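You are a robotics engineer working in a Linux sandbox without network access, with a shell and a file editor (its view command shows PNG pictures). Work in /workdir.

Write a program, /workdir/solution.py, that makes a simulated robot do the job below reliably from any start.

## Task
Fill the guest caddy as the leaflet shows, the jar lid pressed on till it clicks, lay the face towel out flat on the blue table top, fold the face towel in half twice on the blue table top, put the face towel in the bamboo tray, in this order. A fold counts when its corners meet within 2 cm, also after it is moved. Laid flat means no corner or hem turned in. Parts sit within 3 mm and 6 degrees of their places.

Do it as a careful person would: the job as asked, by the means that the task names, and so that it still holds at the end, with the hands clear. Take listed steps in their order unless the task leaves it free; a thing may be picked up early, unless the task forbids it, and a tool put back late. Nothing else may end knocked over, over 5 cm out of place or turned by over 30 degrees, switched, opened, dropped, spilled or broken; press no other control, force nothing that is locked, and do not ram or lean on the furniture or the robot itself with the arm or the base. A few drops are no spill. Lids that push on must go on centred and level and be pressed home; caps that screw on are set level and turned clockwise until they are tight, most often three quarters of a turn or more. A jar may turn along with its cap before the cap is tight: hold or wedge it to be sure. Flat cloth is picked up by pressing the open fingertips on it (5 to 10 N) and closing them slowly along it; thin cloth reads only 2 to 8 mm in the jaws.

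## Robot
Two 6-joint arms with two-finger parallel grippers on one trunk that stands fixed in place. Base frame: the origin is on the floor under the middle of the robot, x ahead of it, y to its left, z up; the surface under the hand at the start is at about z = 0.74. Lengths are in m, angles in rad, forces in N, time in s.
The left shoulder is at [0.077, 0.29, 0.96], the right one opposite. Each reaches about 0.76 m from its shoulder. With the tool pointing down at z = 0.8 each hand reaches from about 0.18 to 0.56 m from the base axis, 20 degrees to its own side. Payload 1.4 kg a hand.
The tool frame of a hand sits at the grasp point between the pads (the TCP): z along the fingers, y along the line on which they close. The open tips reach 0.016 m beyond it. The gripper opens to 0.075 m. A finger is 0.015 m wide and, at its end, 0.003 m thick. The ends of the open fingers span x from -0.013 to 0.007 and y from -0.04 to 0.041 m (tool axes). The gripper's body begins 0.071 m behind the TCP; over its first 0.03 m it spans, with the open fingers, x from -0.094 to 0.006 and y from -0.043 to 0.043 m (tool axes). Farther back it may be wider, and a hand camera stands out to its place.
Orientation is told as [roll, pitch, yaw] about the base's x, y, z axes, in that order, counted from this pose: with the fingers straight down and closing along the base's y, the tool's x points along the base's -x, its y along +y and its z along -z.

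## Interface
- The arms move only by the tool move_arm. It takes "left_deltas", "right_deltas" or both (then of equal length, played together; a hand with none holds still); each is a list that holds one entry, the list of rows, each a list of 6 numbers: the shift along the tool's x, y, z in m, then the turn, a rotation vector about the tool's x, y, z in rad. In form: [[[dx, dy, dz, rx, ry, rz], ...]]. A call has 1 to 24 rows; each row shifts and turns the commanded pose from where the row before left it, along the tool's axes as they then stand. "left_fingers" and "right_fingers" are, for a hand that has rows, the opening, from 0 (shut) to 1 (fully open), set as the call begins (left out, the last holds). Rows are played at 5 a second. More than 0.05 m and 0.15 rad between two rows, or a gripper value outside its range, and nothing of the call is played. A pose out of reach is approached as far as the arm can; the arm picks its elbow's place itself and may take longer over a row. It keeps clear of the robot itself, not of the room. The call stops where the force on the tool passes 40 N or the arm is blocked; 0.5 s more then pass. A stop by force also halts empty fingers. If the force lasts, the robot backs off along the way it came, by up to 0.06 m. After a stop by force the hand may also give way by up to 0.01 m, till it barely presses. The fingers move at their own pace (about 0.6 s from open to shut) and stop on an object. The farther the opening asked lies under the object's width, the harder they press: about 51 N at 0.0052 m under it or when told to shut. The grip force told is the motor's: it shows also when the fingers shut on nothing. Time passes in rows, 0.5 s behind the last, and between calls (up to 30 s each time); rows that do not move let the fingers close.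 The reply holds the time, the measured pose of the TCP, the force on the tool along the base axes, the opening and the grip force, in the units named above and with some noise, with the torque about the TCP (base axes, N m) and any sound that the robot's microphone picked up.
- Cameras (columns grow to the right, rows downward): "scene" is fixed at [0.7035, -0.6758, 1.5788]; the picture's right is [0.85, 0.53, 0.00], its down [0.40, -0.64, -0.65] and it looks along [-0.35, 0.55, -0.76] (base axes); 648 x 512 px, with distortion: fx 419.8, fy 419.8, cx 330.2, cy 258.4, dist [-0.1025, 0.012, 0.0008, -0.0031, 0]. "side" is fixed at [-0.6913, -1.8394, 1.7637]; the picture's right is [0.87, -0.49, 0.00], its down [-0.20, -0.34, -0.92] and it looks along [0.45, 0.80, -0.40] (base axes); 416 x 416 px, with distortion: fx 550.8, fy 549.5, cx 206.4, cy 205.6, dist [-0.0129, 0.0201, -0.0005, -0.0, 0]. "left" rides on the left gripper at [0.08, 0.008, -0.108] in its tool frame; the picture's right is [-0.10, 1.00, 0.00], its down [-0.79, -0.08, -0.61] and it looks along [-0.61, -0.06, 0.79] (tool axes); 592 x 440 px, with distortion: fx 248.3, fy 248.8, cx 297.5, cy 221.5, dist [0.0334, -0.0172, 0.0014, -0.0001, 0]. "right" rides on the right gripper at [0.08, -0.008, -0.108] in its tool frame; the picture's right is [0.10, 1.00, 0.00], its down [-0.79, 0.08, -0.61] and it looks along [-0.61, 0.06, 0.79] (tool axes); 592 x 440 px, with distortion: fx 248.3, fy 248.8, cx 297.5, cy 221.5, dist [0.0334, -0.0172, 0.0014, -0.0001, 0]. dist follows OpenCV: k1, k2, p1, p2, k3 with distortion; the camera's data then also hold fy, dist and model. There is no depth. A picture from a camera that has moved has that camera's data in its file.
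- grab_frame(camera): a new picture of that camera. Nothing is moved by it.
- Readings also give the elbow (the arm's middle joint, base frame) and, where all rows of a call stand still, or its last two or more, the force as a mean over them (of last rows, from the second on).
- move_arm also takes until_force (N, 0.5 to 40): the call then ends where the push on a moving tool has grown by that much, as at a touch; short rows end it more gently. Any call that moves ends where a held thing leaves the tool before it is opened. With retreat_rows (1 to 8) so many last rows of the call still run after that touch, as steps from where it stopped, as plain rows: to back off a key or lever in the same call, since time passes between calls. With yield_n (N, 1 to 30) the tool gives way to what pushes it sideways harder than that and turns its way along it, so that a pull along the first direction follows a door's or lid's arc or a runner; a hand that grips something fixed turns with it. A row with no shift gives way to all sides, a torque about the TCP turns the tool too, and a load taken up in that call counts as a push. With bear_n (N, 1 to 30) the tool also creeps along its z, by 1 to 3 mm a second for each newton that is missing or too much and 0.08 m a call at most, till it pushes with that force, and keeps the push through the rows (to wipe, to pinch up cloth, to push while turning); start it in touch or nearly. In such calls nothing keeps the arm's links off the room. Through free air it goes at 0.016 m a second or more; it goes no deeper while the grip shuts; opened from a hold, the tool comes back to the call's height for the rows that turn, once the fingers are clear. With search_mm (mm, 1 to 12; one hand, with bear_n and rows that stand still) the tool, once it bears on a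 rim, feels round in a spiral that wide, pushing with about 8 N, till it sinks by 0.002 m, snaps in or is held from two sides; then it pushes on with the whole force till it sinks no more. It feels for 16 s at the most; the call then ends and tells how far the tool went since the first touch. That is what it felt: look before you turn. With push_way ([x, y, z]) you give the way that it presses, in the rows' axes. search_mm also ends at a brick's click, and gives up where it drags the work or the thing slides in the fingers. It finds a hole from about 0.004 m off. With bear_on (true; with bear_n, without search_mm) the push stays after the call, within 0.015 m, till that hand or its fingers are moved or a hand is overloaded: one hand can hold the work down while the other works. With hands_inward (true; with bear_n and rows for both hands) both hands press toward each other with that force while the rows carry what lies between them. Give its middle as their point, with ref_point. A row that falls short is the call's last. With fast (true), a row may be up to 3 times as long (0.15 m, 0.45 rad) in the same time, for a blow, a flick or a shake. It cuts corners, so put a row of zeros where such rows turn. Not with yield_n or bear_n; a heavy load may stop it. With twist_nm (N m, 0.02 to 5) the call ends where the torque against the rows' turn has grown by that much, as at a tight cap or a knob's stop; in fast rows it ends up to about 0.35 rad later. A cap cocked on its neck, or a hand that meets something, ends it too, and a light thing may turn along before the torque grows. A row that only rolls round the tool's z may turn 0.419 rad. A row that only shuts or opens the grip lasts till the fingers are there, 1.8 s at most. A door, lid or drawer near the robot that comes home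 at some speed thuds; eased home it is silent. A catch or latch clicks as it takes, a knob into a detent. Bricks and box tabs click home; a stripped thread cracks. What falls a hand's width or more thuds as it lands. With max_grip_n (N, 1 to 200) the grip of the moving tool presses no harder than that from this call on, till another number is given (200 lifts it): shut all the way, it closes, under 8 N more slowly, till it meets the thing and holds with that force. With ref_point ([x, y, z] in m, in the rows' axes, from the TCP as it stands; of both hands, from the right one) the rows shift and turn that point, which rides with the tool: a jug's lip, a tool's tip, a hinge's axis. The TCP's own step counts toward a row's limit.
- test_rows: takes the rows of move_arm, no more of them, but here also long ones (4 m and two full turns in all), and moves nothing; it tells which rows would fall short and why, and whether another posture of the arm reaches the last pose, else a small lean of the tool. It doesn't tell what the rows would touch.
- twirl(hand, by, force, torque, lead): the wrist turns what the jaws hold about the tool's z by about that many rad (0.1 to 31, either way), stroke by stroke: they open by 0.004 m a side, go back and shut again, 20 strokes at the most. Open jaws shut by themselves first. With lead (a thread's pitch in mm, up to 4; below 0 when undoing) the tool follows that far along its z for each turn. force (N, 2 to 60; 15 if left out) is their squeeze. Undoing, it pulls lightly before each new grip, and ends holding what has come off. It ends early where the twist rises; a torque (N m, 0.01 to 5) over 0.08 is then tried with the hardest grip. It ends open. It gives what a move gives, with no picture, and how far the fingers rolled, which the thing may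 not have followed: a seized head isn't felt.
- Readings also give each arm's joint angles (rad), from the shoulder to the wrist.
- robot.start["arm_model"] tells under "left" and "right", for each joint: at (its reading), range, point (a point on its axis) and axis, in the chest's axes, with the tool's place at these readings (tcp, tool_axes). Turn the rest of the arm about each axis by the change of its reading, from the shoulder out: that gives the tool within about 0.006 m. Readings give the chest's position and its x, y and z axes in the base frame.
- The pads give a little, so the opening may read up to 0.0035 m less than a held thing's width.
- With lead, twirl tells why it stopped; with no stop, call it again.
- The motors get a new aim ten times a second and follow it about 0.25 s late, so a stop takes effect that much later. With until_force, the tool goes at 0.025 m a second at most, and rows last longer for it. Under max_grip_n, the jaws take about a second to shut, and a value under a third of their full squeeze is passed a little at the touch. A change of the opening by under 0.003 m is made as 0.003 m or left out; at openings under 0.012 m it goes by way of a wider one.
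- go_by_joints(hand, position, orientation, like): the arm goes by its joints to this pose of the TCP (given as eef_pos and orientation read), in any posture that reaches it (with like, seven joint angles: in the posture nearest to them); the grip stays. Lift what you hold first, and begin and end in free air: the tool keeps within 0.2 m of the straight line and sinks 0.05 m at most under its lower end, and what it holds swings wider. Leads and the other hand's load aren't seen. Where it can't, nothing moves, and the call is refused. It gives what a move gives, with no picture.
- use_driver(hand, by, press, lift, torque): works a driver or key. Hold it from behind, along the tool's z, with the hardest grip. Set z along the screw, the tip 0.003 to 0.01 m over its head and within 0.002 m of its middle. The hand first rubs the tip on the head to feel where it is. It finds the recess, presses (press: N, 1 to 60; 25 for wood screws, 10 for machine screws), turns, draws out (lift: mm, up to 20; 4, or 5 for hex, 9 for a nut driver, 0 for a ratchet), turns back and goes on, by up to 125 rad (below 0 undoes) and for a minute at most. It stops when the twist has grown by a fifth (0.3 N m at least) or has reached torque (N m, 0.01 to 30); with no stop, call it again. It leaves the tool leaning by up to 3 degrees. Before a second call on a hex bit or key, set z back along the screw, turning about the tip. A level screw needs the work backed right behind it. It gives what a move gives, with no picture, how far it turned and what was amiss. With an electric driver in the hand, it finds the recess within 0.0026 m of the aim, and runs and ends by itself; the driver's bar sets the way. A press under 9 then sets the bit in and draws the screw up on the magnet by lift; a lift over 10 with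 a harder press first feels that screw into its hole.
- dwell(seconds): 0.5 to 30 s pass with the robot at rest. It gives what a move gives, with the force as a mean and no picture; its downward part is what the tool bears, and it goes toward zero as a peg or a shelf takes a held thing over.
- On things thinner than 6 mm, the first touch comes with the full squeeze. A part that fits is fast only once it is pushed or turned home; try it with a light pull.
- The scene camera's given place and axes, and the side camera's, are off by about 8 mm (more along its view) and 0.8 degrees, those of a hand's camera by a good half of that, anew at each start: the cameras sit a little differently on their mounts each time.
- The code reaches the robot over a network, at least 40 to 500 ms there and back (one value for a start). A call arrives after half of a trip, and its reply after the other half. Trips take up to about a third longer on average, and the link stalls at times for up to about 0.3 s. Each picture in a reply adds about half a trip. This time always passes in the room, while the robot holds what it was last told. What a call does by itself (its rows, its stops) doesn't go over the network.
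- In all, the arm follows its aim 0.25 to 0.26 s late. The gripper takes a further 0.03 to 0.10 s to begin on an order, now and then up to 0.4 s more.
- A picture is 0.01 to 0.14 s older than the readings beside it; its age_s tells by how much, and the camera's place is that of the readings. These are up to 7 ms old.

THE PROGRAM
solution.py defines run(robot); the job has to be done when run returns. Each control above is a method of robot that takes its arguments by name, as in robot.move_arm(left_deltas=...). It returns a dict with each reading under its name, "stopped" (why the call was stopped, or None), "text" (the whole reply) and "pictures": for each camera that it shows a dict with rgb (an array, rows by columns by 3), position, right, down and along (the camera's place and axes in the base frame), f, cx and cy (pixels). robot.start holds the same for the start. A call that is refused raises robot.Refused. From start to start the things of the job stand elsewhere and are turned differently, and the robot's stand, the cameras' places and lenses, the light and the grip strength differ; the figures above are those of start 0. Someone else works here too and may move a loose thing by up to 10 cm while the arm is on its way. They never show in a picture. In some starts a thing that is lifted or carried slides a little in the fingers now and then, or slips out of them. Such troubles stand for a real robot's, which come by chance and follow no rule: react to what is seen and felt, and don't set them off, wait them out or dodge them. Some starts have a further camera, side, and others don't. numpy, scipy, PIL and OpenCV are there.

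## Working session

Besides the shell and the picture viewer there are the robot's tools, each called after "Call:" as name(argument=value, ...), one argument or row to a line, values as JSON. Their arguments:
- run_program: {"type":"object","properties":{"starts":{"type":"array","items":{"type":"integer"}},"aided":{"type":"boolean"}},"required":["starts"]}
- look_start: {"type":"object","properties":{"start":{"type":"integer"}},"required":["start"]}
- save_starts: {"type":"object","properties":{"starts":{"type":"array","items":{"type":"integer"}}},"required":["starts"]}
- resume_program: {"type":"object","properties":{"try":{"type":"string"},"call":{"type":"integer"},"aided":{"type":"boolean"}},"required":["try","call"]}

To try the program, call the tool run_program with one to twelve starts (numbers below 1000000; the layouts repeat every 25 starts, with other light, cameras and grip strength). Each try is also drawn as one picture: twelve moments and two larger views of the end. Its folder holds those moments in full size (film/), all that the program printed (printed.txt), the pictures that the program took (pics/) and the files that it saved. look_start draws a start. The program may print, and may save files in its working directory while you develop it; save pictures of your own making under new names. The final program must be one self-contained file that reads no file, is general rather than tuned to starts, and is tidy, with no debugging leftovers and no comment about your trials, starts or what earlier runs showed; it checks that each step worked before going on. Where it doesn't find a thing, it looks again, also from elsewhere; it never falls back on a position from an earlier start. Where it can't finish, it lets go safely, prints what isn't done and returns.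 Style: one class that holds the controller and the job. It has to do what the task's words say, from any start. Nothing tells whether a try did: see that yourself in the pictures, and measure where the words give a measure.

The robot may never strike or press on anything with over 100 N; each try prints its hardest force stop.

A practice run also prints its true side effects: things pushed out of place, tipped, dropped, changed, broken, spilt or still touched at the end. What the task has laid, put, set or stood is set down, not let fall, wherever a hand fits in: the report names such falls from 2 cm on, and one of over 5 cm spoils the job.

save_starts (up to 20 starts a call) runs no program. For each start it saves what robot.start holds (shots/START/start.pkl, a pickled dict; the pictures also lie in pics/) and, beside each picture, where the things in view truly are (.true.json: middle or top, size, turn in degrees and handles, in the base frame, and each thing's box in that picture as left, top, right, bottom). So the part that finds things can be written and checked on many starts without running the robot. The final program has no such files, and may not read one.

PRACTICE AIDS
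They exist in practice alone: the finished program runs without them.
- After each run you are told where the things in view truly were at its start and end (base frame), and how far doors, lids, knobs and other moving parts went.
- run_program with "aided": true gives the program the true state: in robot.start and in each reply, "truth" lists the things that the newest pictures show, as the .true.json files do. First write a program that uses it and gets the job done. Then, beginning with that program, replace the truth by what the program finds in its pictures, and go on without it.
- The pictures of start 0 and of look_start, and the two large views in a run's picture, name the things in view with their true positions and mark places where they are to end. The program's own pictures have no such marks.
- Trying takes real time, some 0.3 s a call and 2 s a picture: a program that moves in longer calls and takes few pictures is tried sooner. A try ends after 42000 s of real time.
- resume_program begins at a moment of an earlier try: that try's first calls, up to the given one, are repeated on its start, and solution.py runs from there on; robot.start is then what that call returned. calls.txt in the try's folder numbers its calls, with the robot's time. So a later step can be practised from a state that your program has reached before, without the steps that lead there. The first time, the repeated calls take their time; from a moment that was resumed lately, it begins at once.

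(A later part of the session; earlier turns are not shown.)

```bash
cd /workdir/dev; sed -n '/^\[7[0-9] /,/^\[11[0-4] /p' ../runs/057_start390/log.txt | sed 's/, /,/g' | cut -c1-200 | head -40; grep -h -B6 "missed the towel" ../runs/057_start{415,426,221}/log.txt | grep -E "grip|near|TROUBLE lay" | cut -c1-80; grep -h "LAY" ../runs/057_start{390,415,426,221}/log.txt | sed 's/, /,/g' | cut -c1-150
```

```text
[77 152] look [[329,105,758],[334,-186,750],[571,-182,743],[552,115,743]] open 0.88 near [223,237,237,223] wide 375 [74.9,74.9] []
[77 152] see_towel neat [] seen 1.00 area 0.0725 [[305,99],[315,-190],[570,-181],[552,106]] sides [288,255,288,247] missing [3,3,5,6] misfit 10 rag [7,7,8] hems [0.0,0.3,0.6]
[77 152] LAY {'left': ([534,93],[-1.49,0.15,0.0],[-1.59,0.0]),'right': ([553,-166],[1.63,0.0,-0.12],[1.59,0.0])}
[83 171] settle tries 2 err [-2.0,0.4,-3.0] from [2.1,-2.5,1.7] 
[85 173] settle tries 2 err [-0.2,0.8,-2.3] from [-1.9,-2.3,-3.9] 
[87 178] grip [(0.003,49.8),(0.0,37.2)]
[89 180] grip [(0.0422,0.0)]
[97 188] settle tries 2 err [-0.4,-0.6,-1.6] from [-2.3,0.1,-4.1] 
[99 192] grip [(0.0,28.6)]
[101 195] grip [(0.0422,0.0)]
[105 199] settle tries 0 err [0.1,0.2,2.2] from [0.1,0.2,2.2] 
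[107 203] grip [(0.0,37.3)]
[109 206] grip [(0.0422,0.0)]
[110 208] TROUBLE lay missed the towel
[155 292] grip [(0.0, 37.8)]
[157 294] grip [(0.042, 0.1)]
[165 309] grip [(0.0, 2.4)]
[167 312] grip [(0.0418, 0.0)]
[402 758] grip [(0.0, 38.9)]
[404 760] grip [(0.042, 0.1)]
[412 770] grip [(0.0, 38.8)]
[414 772] grip [(0.0423, 0.0)]
[415 774] TROUBLE lay missed the towel
[96 182] grip [(0.0, 46.2)]
[98 185] grip [(0.0415, 0.2)]
[115 208] grip [(0.0, 45.9)]
[117 211] grip [(0.0418, 0.0)]
[118 212] TROUBLE lay missed the towel
[296 607] lay.p1 [[465, -39, 748], [370, -202, 743], [450, -95, 743], [311, 108,
[303 627] lay.end [[227, -132, 737], [501, -200, 749], [588, 84, 743], [298, 135
[307 636] look [[227, -132, 737], [501, -200, 749], [588, 84, 743], [298, 135, 7
[337 702] TROUBLE lay missed the towel
[19 31] LAY {'left': ([300,29],[0.25,0.0,-0.0],[0.01,0.0]),'right': ([470,-71],[0.33,0.15,0.0],[-1.56,0.0])}
[44 86] LAY {'left': ([555,97],[-1.55,0.15,0.0],[-1.59,0.0]),'right': ([548,-162],[1.53,0.45,-0.0],[1.59,0.0])}
[77 152] LAY {'left': ([534,93],[-1.49,0.15,0.0],[-1.59,0.0]),'right': ([553,-166],[1.63,0.0,-0.12],[1.59,0.0])}
[121 225] LAY {'left': ([331,76],[-1.41,0.0,0.0],[-1.59,0.0]),'right': ([370,-196],[1.82,0.0,-0.0],[1.59,0.0])}
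[147 290] LAY {'left': ([303,98],[1.42,-0.2,-0.0],[0.01,0.0]),'right': ([526,93],[1.56,0.6,-0.24],[-0.01,0.0])}
[191 369] LAY {'left': ([538,-152],[-1.51,0.6,0.24],[0.01,0.0]),'right': ([313,-160],[-1.63,0.0,0.0],[-0.01,0.0])}
[267 477] LAY {'left': ([534,93],[-1.51,0.0,0.0],[-1.59,0.0]),'right': ([533,-171],[1.53,0.15,-0.0],[1.59,0.0])}
[21 37] LAY {'left': ([298,42],[1.33,-0.4,-0.0],[1.56,-0.6]),'right': ([458,-54],[0.03,0.15,0.0],[-1.56,0.0])}
[52 104] LAY {'left': ([307,95],[-1.54,0.0,0.0],[-1.59,0.0]),'right': ([300,-163],[-1.51,0.0,0.0],[-1.56,0.0])}
[181 333] LAY {'left': ([476,70],[-2.21,0.0,0.0],[-1.59,0.0]),'right': ([419,-158],[0.31,0.0,0.0],[-0.01,0.0])}
[211 403] LAY {'left': ([333,103],[-0.32,0.0,-0.0],[-1.59,0.0]),'right': ([536,-4],[1.03,0.45,-0.0],[-0.01,0.0])}
[318 601] LAY {'left': ([417,107],[-1.02,0.0,0.0],[-1.59,0.0]),'right': ([429,-106],[0.2,0.0,0.0],[-0.01,0.0])}
[347 658] LAY {'left': ([434,144],[-1.07,0.0,0.0],[-1.59,0.0]),'right': ([523,-97],[-1.36,-0.2,0.0],[-1.56,0.0])}
[378 722] LAY {'left': ([566,103],[-1.61,0.0,0.12],[-1.59,0.0]),'right': ([550,-159],[-1.63,0.0,0.0],[-1.56,0.0])}
[480 908] LAY {'left': ([376,112],[-1.68,0.0,0.0],[-1.59,0.0]),'right': ([293,-165],[1.34,0.0,-0.0],[1.59,0.0])}
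[19 36] LAY {'left': ([405,-139],[-1.73,0.45,0.0],[-1.59,0.0]),'right': ([538,-302],[1.6,0.0,-0.0],[-0.01,0.0])}
[63 121] LAY {'left': ([572,-35],[-1.63,0.45,0.24],[-1.59,0.0]),'right': ([554,-296],[1.52,0.0,-0.0],[1.59,0.0])}
[187 355] LAY {'left': ([365,-69],[-1.44,0.0,0.0],[-1.59,0.0]),'right': ([303,-289],[-0.29,0.0,0.0],[-0.01,0.0])}
[220 421] LAY {'left': ([470,-10],[-1.49,0.15,0.0],[-1.59,0.0]),'right': ([462,-276],[1.46,0.0,-0.0],[1.59,0.0])}
[422 743] LAY {'left': ([514,-131],[-1.29,0.7,0.0],[0.01,0.0]),'right': ([308,-305],[0.77,0.0,-0.0],[1.59,0.0])}
[471 831] LAY {'left': ([303,36],[-0.72,0.0,-0.0],[-1.59,0.0]),'right': ([503,-136],[-0.77,0.0,0.0],[-1.56,0.0])}
[143 269] LAY {'left': ([474,38],[1.37,0.0,-0.0],[1.56,-0.2]),'right': ([575,-117],[0.92,0.3,-0.0],[-0.01,0.0])}
[262 526] LAY {'left': ([415,112],[-2.6,-0.2,0.0],[-1.59,0.0]),'right': ([326,-106],[-0.41,0.0,0.0],[-0.01,0.0])}
[286 588] LAY {'left': ([304,106],[-1.17,0.0,0.0],[-1.59,0.0]),'right': ([466,-47],[0.87,0.0,-0.0],[-0.01,0.0])}
[307 636] LAY {'left': ([570,72],[1.33,0.0,-0.12],[1.56,-0.2]),'right': ([493,-179],[1.3,0.0,-0.0],[1.59,0.0])}
[345 714] LAY {'left': ([354,144],[-0.37,0.0,-0.0],[-1.59,0.0]),'right': ([598,58],[1.14,0.7,-0.0],[-0.01,0.0])}
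[369 774] LAY {'left': ([557,71],[1.33,0.0,-0.0],[1.56,-0.2]),'right': ([496,-188],[1.29,0.0,-0.0],[1.59,0.0])}
```

```bash
cd /workdir; cat src/57_plan.py; ls runs/057_start390 runs/057_start390/pics | head -30
```

```text
    # ------------------------------------------------------------------------ choosing poses

    def solids(self, *but):
        return [solid_of(name, thing) for name, thing in self.things.items()
                if name not in but and name not in self.held] + [self.leaflet] * bool(self.leaflet)

    def reaches(self, hand, *poses, opening=OPENING):
        """Whether the arm takes these poses with something to spare."""
        arm = self.true_arm(hand)
        for p, axes in poses:
            if norm(p - 0.22 * axes[:, 2] - arm.points[1]) > 0.56:
                return False
            q, miss = reach(arm, p, axes, 0.08)
            if (miss > 5e-4 or body_gap(self.arms[hand], q, opening) < 0.0
                    or inverse(arm, p + 0.012 * unit(p - arm.points[1]), axes, q, 0.08)[1] > 5e-4):
                return False
        return True

    def room(self, hand, pose, opening, rise, solids):
        """The gap that a hand keeps on its way down to a pose; -1 where it cannot get there."""
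        poses = [raised(pose, height) for height in {0.0, rise / 2, rise}]
        least = min(gaps(hand_points(*pose, opening), solids).min() for pose in poses)
        return least if least > 0 and self.reaches(hand, *poses, opening=opening) else -1.0

    def apart(self, poses, opening=OPENING):
        return arms_gap(self.arms, {hand: reach(self.true_arm(hand), *poses[hand])[0]
                                    for hand in HANDS}, opening)

    def bearing(self, hand, p):
        return heading(at(p, 0.0) - self.arms[hand].points[0])

    def lifted(self, hand, pose, level):
        """The pose raised to a level, and drawn in or out as far as the arm needs for that."""
        p, axes = pose
        inward = unit(at(self.arms[hand].points[0] - p, 0.0))
        for pull in sorted(np.arange(-0.08, 0.2, 0.02), key=abs):
            high = at(p, max(p[2], level)) + pull * inward, axes
            if self.reaches(hand, high):
                return high
        return pose

    def leeway(self, paths, opening):
        """By how much moving hands keep farther from things than they should; below 0 if not."""
        routes = self.routes(paths, 0.02)
        arms = {hand: self.true_arm(hand) for hand in HANDS}
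        angles, solids, table = {hand: self.angles(hand) for hand in HANDS}, self.solids(), []
        solids += [self.heap] * bool(self.heap) + [TOP] * bool(self.held)
        for stage in zip(*routes.values()):
            angles.update(zip(routes, stage))
            row = [[arms_gap(self.arms, angles, opening) + 0.01]]
            for hand in routes:
                p, axes, joints, _ = forward(arms[hand], angles[hand])
                points = [hand_points(p, axes, opening)] + [
                    (np.vstack(SHAPES[name].bodies) @ grip.axes.T + grip.p) @ axes.T + p
                    for name, grip in self.held.items() if grip.hand == hand]
                row += [[body_gap(self.arms[hand], angles[hand], opening) + 0.01],
                        gaps(np.vstack(points), solids), gaps(joints[3:], solids) - 0.04]
            table.append(np.concatenate(row))
        wanted = np.minimum(0.02, np.minimum(table[0], table[-1]) - 0.004)
        return (np.array(table) - wanted).min()

    def ways(self, goals):
        """Paths to the goals, the lowest first; a part is rather carried round things than over."""
        yield {hand: [goal] for hand, goal in goals.items()}
        if self.held and list(goals) == ["left"]:
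            (p, axes), (end, end_axes) = self.pose("left"), goals["left"]
            aside = at(turned_left(unit((end - p)[:2])), 0.0)
            for shift, share in product((0.0, 0.05, -0.05, 0.1, -0.1), (0.7, 0.5, 0.3, 0.0)):
                spot = p + share * (end - p) + shift * aside
                turned = rot(share * rotvec(end_axes @ axes.T)) @ axes
                via = [(at(spot, z), turned) for z in (p[2], max(p[2], end[2]))]
                if spot[0] > self.near_edge() + 0.03 and self.reaches("left", *via):
                    yield {"left": [*via, goals["left"]]}
        for level in np.arange(0.8, 1.01, 0.02) if self.held else (0.82, 0.86, 0.9, 0.95, 1.0):
            yield {hand: [self.lifted(hand, pose, level) for pose in (self.pose(hand), goal)] + [goal]
                   for hand, goal in goals.items()}

    def near_edge(self):
        return max(self.table_front or 0.0, STAND.half[0] - 0.02)

    def travel(self, goals, opening=None):
        """Takes hands to their poses by the lowest way that is clear."""
        fingers = None if opening is None else dict.fromkeys(goals, opening)
        width = opening or max(self.reading[hand + "_opening"] for hand in goals)
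        for _ in range(2):
            ways = []
            for paths in self.ways(goals):
                ways.append((self.leeway(paths, width), paths))
                if ways[-1][0] >= 0:
                    break
            leeway, paths = max(ways, key=lambda way: way[0])
            if leeway < -0.012 and len(goals) > 1:
                self.park("left")
                self.travel({"right": goals["right"]}, opening)
                return self.travel({"left": goals["left"]}, opening)
            if leeway < -0.012:
                raise Trouble("no clear way for the " + " and ".join(goals) + " hand")
            stop = self.move(paths, 0.02 if self.held else 0.035, fingers=fingers)
            if not stop or all(norm(self.pose(hand)[0] - goals[hand][0]) < 0.012 for hand in goals):
                return
            if "out of reach" not in stop:
                break
        raise Trouble(stop)

    def vantage(self, hand, points):
        """A pose from which the hand's camera shows most of the points, steeply and from near."""
        place, camera = self.cameras[hand]
        shoulder = self.arms[hand].points[0]
        facing, poses, costs = self.bearing(hand, points.mean(0)), [], []
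        spots = np.array([at(shoulder + far * yawed(facing + swing)[:, 0], z) for far, swing, z in product(
            np.arange(0.2, 0.56, 0.04), (-0.6, -0.3, 0.0, 0.3, 0.6), (0.92, 0.96, 1.0, 1.04, 1.08))])
        for yaw, pitch in product(np.arange(-1.6, 1.61, 0.4), (-0.15, 0.0, 0.15, 0.3, 0.45)):
            axes = tool_axes(facing + yaw, pitch)
            eyes = spots + axes @ place
            rays = points - eyes[:, None]
            x, y, depth = np.moveaxis(rays @ axes @ camera.T, -1, 0)
            x, y = np.abs(x) / np.maximum(depth, 0.01), y / np.maximum(depth, 0.01)
            shown = (x < 1.1) & (np.abs(y) < 0.82) & ((y < -0.15) | (x > np.minimum(0.55 + 0.75 * y, 0.8)))
            cost = 3 * (1 - shown.mean(1)) + (norm(rays[..., :2]) / -rays[..., 2]).mean(1) \
                + norm(rays).mean(1)
            poses += [(spot, axes) for spot in spots]
            costs += list(np.where(eyes[:, 0] > STAND.half[0] + 0.01, cost, np.inf))
        return next(poses[i] for i in np.argsort(costs)
                    if self.room(hand, poses[i], OPENING, 0.0, self.solids()) > 0.025)

    def rest_pose(self, hand):
        return np.array([0.29, SIDE[hand] * 0.42, 0.99]), tool_axes(SIDE[hand] * 0.3, 0.05)

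    def park(self, *hands):
        """Takes empty hands out to their own sides."""
        goals = {hand: self.rest_pose(hand) for hand in hands
                 if norm(self.pose(hand)[0] - self.rest_pose(hand)[0]) > 0.03}
        if goals:
            if arms_gap(self.arms, {hand: self.angles(hand) for hand in HANDS}, OPENING) < 0.025:
                self.move({hand: [self.lifted(hand, (p + [0.0, SIDE[hand] * 0.03, 0.02], axes), 0.0)]
                           for hand in HANDS for p, axes in [self.pose(hand)]}, step=0.015)
            self.travel(goals, OPENING)
runs/057_start390:
calls.txt
film.png
log.txt
printed.txt
solution.py
states.pklls: cannot access 'runs/057_start390/pics': No such file or directory
```

```bash
cd /workdir/dev; cat > g3.py <<'E'
# lays: takes by roll and pitch, and whether the pinch held
import re,glob,ast,sys,collections
T=collections.defaultdict(lambda:[0,0,0])
for d in sorted(sum((glob.glob('/workdir/runs/%s_start*'%r) for r in sys.argv[1:]),[])):
    L=open(d+'/log.txt').read().split('\n')
    for i,l in enumerate(L):
        if '] LAY {' in l:
            p=ast.literal_eval(l[l.index('{'):]); r=max(abs(v[1][2]) for v in p.values()); pt=max(abs(v[1][1]) for v in p.values())
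            seg=[]
            for m in L[i+1:]:
                seg.append(m)
                if 'lay.end' in m: break
            s='\n'.join(seg); k=(r,pt>=.45)
            T[k][0]+=1; T[k][1]+='missed the towel' in s; T[k][2]+=('TROUBLE lay' in s and 'missed the' not in s)
            if 'TROUBLE lay' in s and 'missed the' not in s: print(d[-12:],l[:11],re.search('TROUBLE lay (.*)',s)[1],p)
for k in sorted(T): print(k,T[k])
E
python g3.py 053 054 055 056 057 | cut -c1-220
```

```text
Traceback (most recent call last):
  File "/workdir/dev/g3.py", line 8, in <module>
    p=ast.literal_eval(l[l.index('{'):]); r=max(abs(v[1][2]) for v in p.values()); pt=max(abs(v[1][1]) for v in p.values())
                                            ~~~^^^^^^^^^^^^^^^^^^^^^^^^^^^^^^^^^^
  File "/workdir/dev/g3.py", line 8, in <genexpr>
    p=ast.literal_eval(l[l.index('{'):]); r=max(abs(v[1][2]) for v in p.values()); pt=max(abs(v[1][1]) for v in p.values())
                                                    ~~~~^^^
IndexError: list index out of range
```

```bash
cd /workdir/dev; python g3.py 055 056 057 2>&1| cut -c1-220; python g3.py 056 057 2>&1| tail -12 | cut -c1-220
```

```text
Traceback (most recent call last):
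  File "/workdir/dev/g3.py", line 8, in <module>
    p=ast.literal_eval(l[l.index('{'):]); r=max(abs(v[1][2]) for v in p.values()); pt=max(abs(v[1][1]) for v in p.values())
                                            ~~~^^^^^^^^^^^^^^^^^^^^^^^^^^^^^^^^^^
  File "/workdir/dev/g3.py", line 8, in <genexpr>
    p=ast.literal_eval(l[l.index('{'):]); r=max(abs(v[1][2]) for v in p.values()); pt=max(abs(v[1][1]) for v in p.values())
                                                    ~~~~^^^
IndexError: list index out of range
056_start315 [662 1364]  stopped in row 2 (right hand): the arm was blocked; the commanded pose is now the measured one {'left': ([493, 163], [-1.33, 0.0, 0.0], [-1.64, 0.0]), 'right': ([550, -90], [1.77, 0.3, -0.12], [1
057_start365 [482 679] L the towel is not where it was seen {'left': ([505, -43], [-1.26, 0.3, 0.0], [0.01, 0.0]), 'right': ([260, -153], [-0.06, 0.0, 0.0], [1.59, 0.0])}
057_start376 [47 104] LA the left hand cannot reach [ 0.613 -0.057  0.797] {'left': ([577, -40], [-1.64, 0.6, 0.24], [-1.59, 0.0]), 'right': ([541, -299], [1.43, 0.0, -0.0], [1.59, 0.0])}
057_start376 [294 666] L the left hand cannot reach [ 0.579 -0.066  0.797] {'left': ([562, -58], [-1.81, 0.6, 0.24], [-1.59, 0.0]), 'right': ([499, -316], [1.38, 0.0, -0.0], [1.59, 0.0])}
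057_start376 [362 817] L the left hand cannot reach [ 0.581 -0.078  0.797] {'left': ([555, -68], [-1.79, 0.6, 0.24], [-1.59, 0.0]), 'right': ([489, -325], [1.26, 0.0, -0.0], [1.59, 0.0])}
057_start401 [399 841] L the towel is not where it was seen {'left': ([351, -23], [-1.62, 0.0, 0.0], [-1.59, 0.0]), 'right': ([308, -279], [0.09, 0.0, -0.0], [-0.01, 0.0])}
(0.0, False) [129, 1, 4]
(0.0, True) [47, 0, 2]
(0.12, False) [7, 4, 3]
(0.12, True) [5, 2, 1]
(0.24, False) [5, 0, 3]
(0.24, True) [7, 3, 4]
```

```bash
cd /workdir/dev; python g3.py 056 2>&1| head -12 | cut -c1-240
```

```text
056_start178 [450 899] L left hand out of reach, approached as far as the arm can {'left': ([529, 28], [-1.46, 0.15, 0.24], [-0.14, 0.0]), 'right': ([290, -76], [0.2, 0.0, 0.0], [1.43, 0.0])}
056_start182 [414 721] L stopped in row 24 (left hand): the held thing left the tool; the commanded pose is now the measured one {'left': ([476, -153], [-0.47, 0.6, -0.0], [-0.01, 0.0]), 'right': ([381, -350], [1.5, 0.0, -0.0], [1.56, 0.0])
056_start186 [442 879] L the left hand cannot reach [ 0.567 -0.027  0.8  ] {'left': ([544, -9], [-1.76, 0.15, 0.24], [-1.61, 0.0]), 'right': ([486, -265], [-1.81, 0.0, 0.0], [-1.59, 0.0])}
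056_start189 [419 688] L the towel is not where it was seen {'left': ([373, -112], [-1.49, 0.15, 0.0], [-1.61, 0.0]), 'right': ([321, -328], [0.19, 0.0, -0.0], [-0.04, 0.0])}
056_start189 [656 1140]  the left hand cannot reach [ 0.5   -0.089  0.799] {'left': ([481, -75], [-1.59, 0.3, 0.12], [-0.01, 0.0]), 'right': ([304, -244], [0.5, 0.0, -0.0], [1.56, 0.0])}
056_start189 [743 1306]  no clear way for the left hand {'left': ([300, -289], [-1.22, 0.7, 0.0], [-1.61, 0.0]), 'right': ([496, -204], [2.31, 0.0, -0.0], [-0.04, 0.0])}
056_start290 [75 153] LA stopped in row 5 (left hand): the force on the tool passed its limit at 40 N (the readings are from after the stop); the commanded pose is now the measured one {'left': ([575, -117], [-1.51, 0.7, 0.24], [-0.04, 0.0]
056_start301 [398 769] L the left hand cannot reach [0.514 0.025 0.8  ] {'left': ([496, 39], [-1.26, 0.0, 0.12], [-1.61, 0.0]), 'right': ([559, -216], [1.84, 0.0, -0.0], [1.56, 0.0])}
056_start301 [440 841] L the left hand cannot reach [0.543 0.026 0.8  ] {'left': ([513, 42], [-1.36, 0.0, 0.24], [-1.61, 0.0]), 'right': ([572, -214], [1.85, 0.0, -0.12], [1.56, 0.0])}
056_start301 [551 1067]  the towel is not where it was seen {'left': ([350, -94], [0.34, 0.0, -0.0], [-0.04, 0.0]), 'right': ([361, -295], [-0.58, 0.0, 0.0], [-1.62, 0.0])}
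056_start301 [565 1093]  the left hand cannot reach [ 0.544 -0.12   0.798] {'left': ([527, -85], [-1.55, 0.6, 0.12], [-1.64, 0.0]), 'right': ([408, -262], [0.11, 0.0, -0.0], [-0.07, 0.0])}
056_start315 [662 1364]  stopped in row 2 (right hand): the arm was blocked; the commanded pose is now the measured one {'left': ([493, 163], [-1.33, 0.0, 0.0], [-1.64, 0.0]), 'right': ([550, -90], [1.77, 0.3, -0.12], [1.53, 0.0])}
```

```bash
cd /workdir/dev; python - <<'E'
from ed import edit
edit('src/70_towel.py',
('''    def spot(self, hand, corners, tip, yaw, rolls''','''    def aloft(''','''    def spot(self, hand, corners, tip, yaw, roll=0.0, opening=PINCH, pitches=PITCHES, but=()):
        """The fingers' ends at a place by some corners, the hand as upright as can be; or None."""
        yaw = self.facing(hand, tip, yaw)
        for pitch in sorted(pitches, key=abs):
            pose = tip_at(tip, tool_axes(yaw, pitch, roll))
            if not self.astride_rim(pose, opening + 0.008) \\
                    and self.room(hand, pose, opening, 0.04, self.solids(*but)) > 0.006:
                return Record(corners=[Record(**vars(corner)) for corner in corners], tip=tip,
                              attitude=np.array([yaw, pitch, roll]),
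                              choices=(yaw, roll, opening, pitches, but),
                              cost=abs(pitch) + 0.1 * abs(yaw - self.bearing(hand, tip)))
        return None

'''),
("[sign * roll], opening, but","sign * roll, opening, but"),
('''        tip = at(corner.xy + inset * corner.inward, CLOTH)
        yaw = heading(corner.inward) + SIDE[hand] * twist
        rolls = np.sign(np.sin(self.bearing(hand, tip) - yaw)) * np.array([0.0, 0.12, 0.24])
        return self.spot(hand, [corner], tip, yaw, rolls, but=but)
''','''        return self.spot(hand, [corner], at(corner.xy + inset * corner.inward, CLOTH),
                         heading(corner.inward) + SIDE[hand] * twist, but=but)
'''),
(" - TURN * np.pi / 2)"," - np.pi / 2)"))
edit('src/35_cloth.py',("TURN = 1\n",""))
E
cat > x27.py <<'E'
# towel cycles with variants; the gates are only logged, and the truth decides what goes on
T_END = 900
RNG = [None]; ORDER = [None]
def pick(*v): return v[RNG[0].integers(len(v))]
def true_w(J):
    c = tw(J); return 1.0 if c is None else norm(c[:, None, :2] - c[:, :2]).max()
_see2 = GuestCaddyJob.see_towel
def see_towel(J, *a):
    if _T[0] > T_END + 130 * (STEP[0] in ('f1', 'f2', 'tray')): raise SystemError('limit')
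    return _see2(J, *a)
_f1, _f2, _pit, _gap, _scoop = (getattr(GuestCaddyJob, n) for n in ('fold_once', 'fold_again', 'put_in_tray', 'layer_gap', 'scoop'))
def fold_once(J, *a):
    global SLANT
    SLANT = pick(*SLANTS); log('VARIANT slant', SLANT); return _f1(J, *a)
def fold_again(J, *a):
    global SHORT
    SHORT = pick(*SHORTS); log('VARIANT short', SHORT); return _f2(J, *a)
def put_in_tray(J, *a):
    global PUT_ROLL
    PUT_ROLL = pick(*ROLLS); log('VARIANT roll', PUT_ROLL); return _pit(J, *a)
def scoop(J, corner, inward, *a):
    r = _scoop(J, corner, inward, *a); log('BITE', im([r[1] @ inward, r[1] @ turned_left(inward)]), 'pitch', r[0][1]); return r
def layer_gap(J, q, lie):
    g = _gap(J, q, lie); w = true_w(J); log('GAP', 'tray' if lie is STORED else 'table', im(g), im(norm(g)), 'true', im(w))
    return np.array([0.0 if w < .032 else 1.0, 0.0])
_nc = neat_corners
def neat_corners(cloth, lie, slack=0.0):
    return _nc(cloth, lie, slack + (0.004 if lie is not FLAT and inspect.stack()[1].function == 'do_towel' else 0.0))
for _n in ('see_towel', 'fold_once', 'fold_again', 'put_in_tray', 'layer_gap', 'scoop'): setattr(GuestCaddyJob, _n, globals()[_n])
SLANTS, SHORTS, ROLLS = (.2, .3, .4), (.013, .019), (.5, .7)
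def main(robot):
    n = start_number(robot); LIMIT[0] = 100; RNG[0] = np.random.default_rng(n)
    if n % 25 in (1, 6, 15):
        J = towel_job(robot)
    else:
        J = GuestCaddyJob(robot); J.look_around()
        for name in SEATS: J.seat_part(name)
        log('PARTS', [n + in_seat(J, n)[1:] for n in SEATS])
    while True:
        J.do_towel(); rel(J, 'END')
        if _T[0] > T_END - 150: break
        with suppress(Trouble):
            cloth = J.see_towel(J.things['tray'].p[:2] + 0.17 * SQUARE, STORED.level)
            J.shake_out(cloth, J.towel_place(), cloth.middle + [0.1, 0.1], DEEP)
    J.park(*HANDS)
run = tapped(main)
E
./build.sh dev/spy.py dev/xw.py dev/x27.py; timeout 300 python t_dry.py 1 19 2>&1 | sed 's/ rows.*//' | cut -c1-150; cat smoke.py | head -30; df -h /workdir | tail -1
```

```text
2715 solution.py
1 front 0.255 near [0.29 0.  ] [ 0.29 -0.29]
    fold_once l p0.3 r p0.3 l p0.3 r p0.3 l2:0.3 r7:0.2 [0.70 -0.50] r9:0.1 gap 0.049
    fold_agai r p0.15 r p0.15 [0.75] gap 0.300
    put_in_tr r p0.0 r p0.0 [0.50] gap 0.460
    <lambda> r p0.0 r p0.0 gap 0.505
19 front 0.305 near [ 0.34 -0.05] [ 0.34 -0.34]
    fold_once l p0.45 r p0.3 l p0.45 r p0.3 l2:0.3 [0.70 -0.70] r9:0.1 gap 0.073
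    fold_agai r p0.0 r p0.0 [0.75] r3:0.1 gap 0.348
    put_in_tr r p0.0 r p0.0 r2:0.2 [0.50] gap 0.491
    <lambda> r p0.15 r p0.15 gap 0.505
import sys,os,pickle,cv2,numpy as np
D=pickle.load(open('/workdir/runs/%s/log.pkl'%(sys.argv[1] if len(sys.argv)>1 else '015_start1'),'rb'))
os.makedirs('/tmp/smoke_start1',exist_ok=True); os.chdir('/tmp/smoke_start1')
for n,kw,rr in D['calls']:
    for p in (rr.get('pictures') or {}).values(): p['rgb']=cv2.imdecode(p['rgb'],1)
class R:
    Refused=RuntimeError; start=D['start']; i=0; n=0
    def __getattr__(s,name):
        def call(**kw):
            s.n+=1
            if s.n>int(sys.argv[2] if len(sys.argv)>2 else 45): raise SystemError('smoke done')
            j=next(j for j in range(s.i,len(D['calls'])) if D['calls'][j][0]==name and D['calls'][j][1].get('camera')==kw.get('camera'))
            if kw.get('camera')!='scene': s.i=j+1
            return D['calls'][j][2]
        return call
g={}; exec(compile(open('/workdir/solution.py').read(),'solution.py','exec'),g); g['run'](R())
print(os.popen('cut -c1-170 log.txt | grep -v "^  " | tail -12').read())
/dev/vda        252G  6.5G   75G   8% /
```

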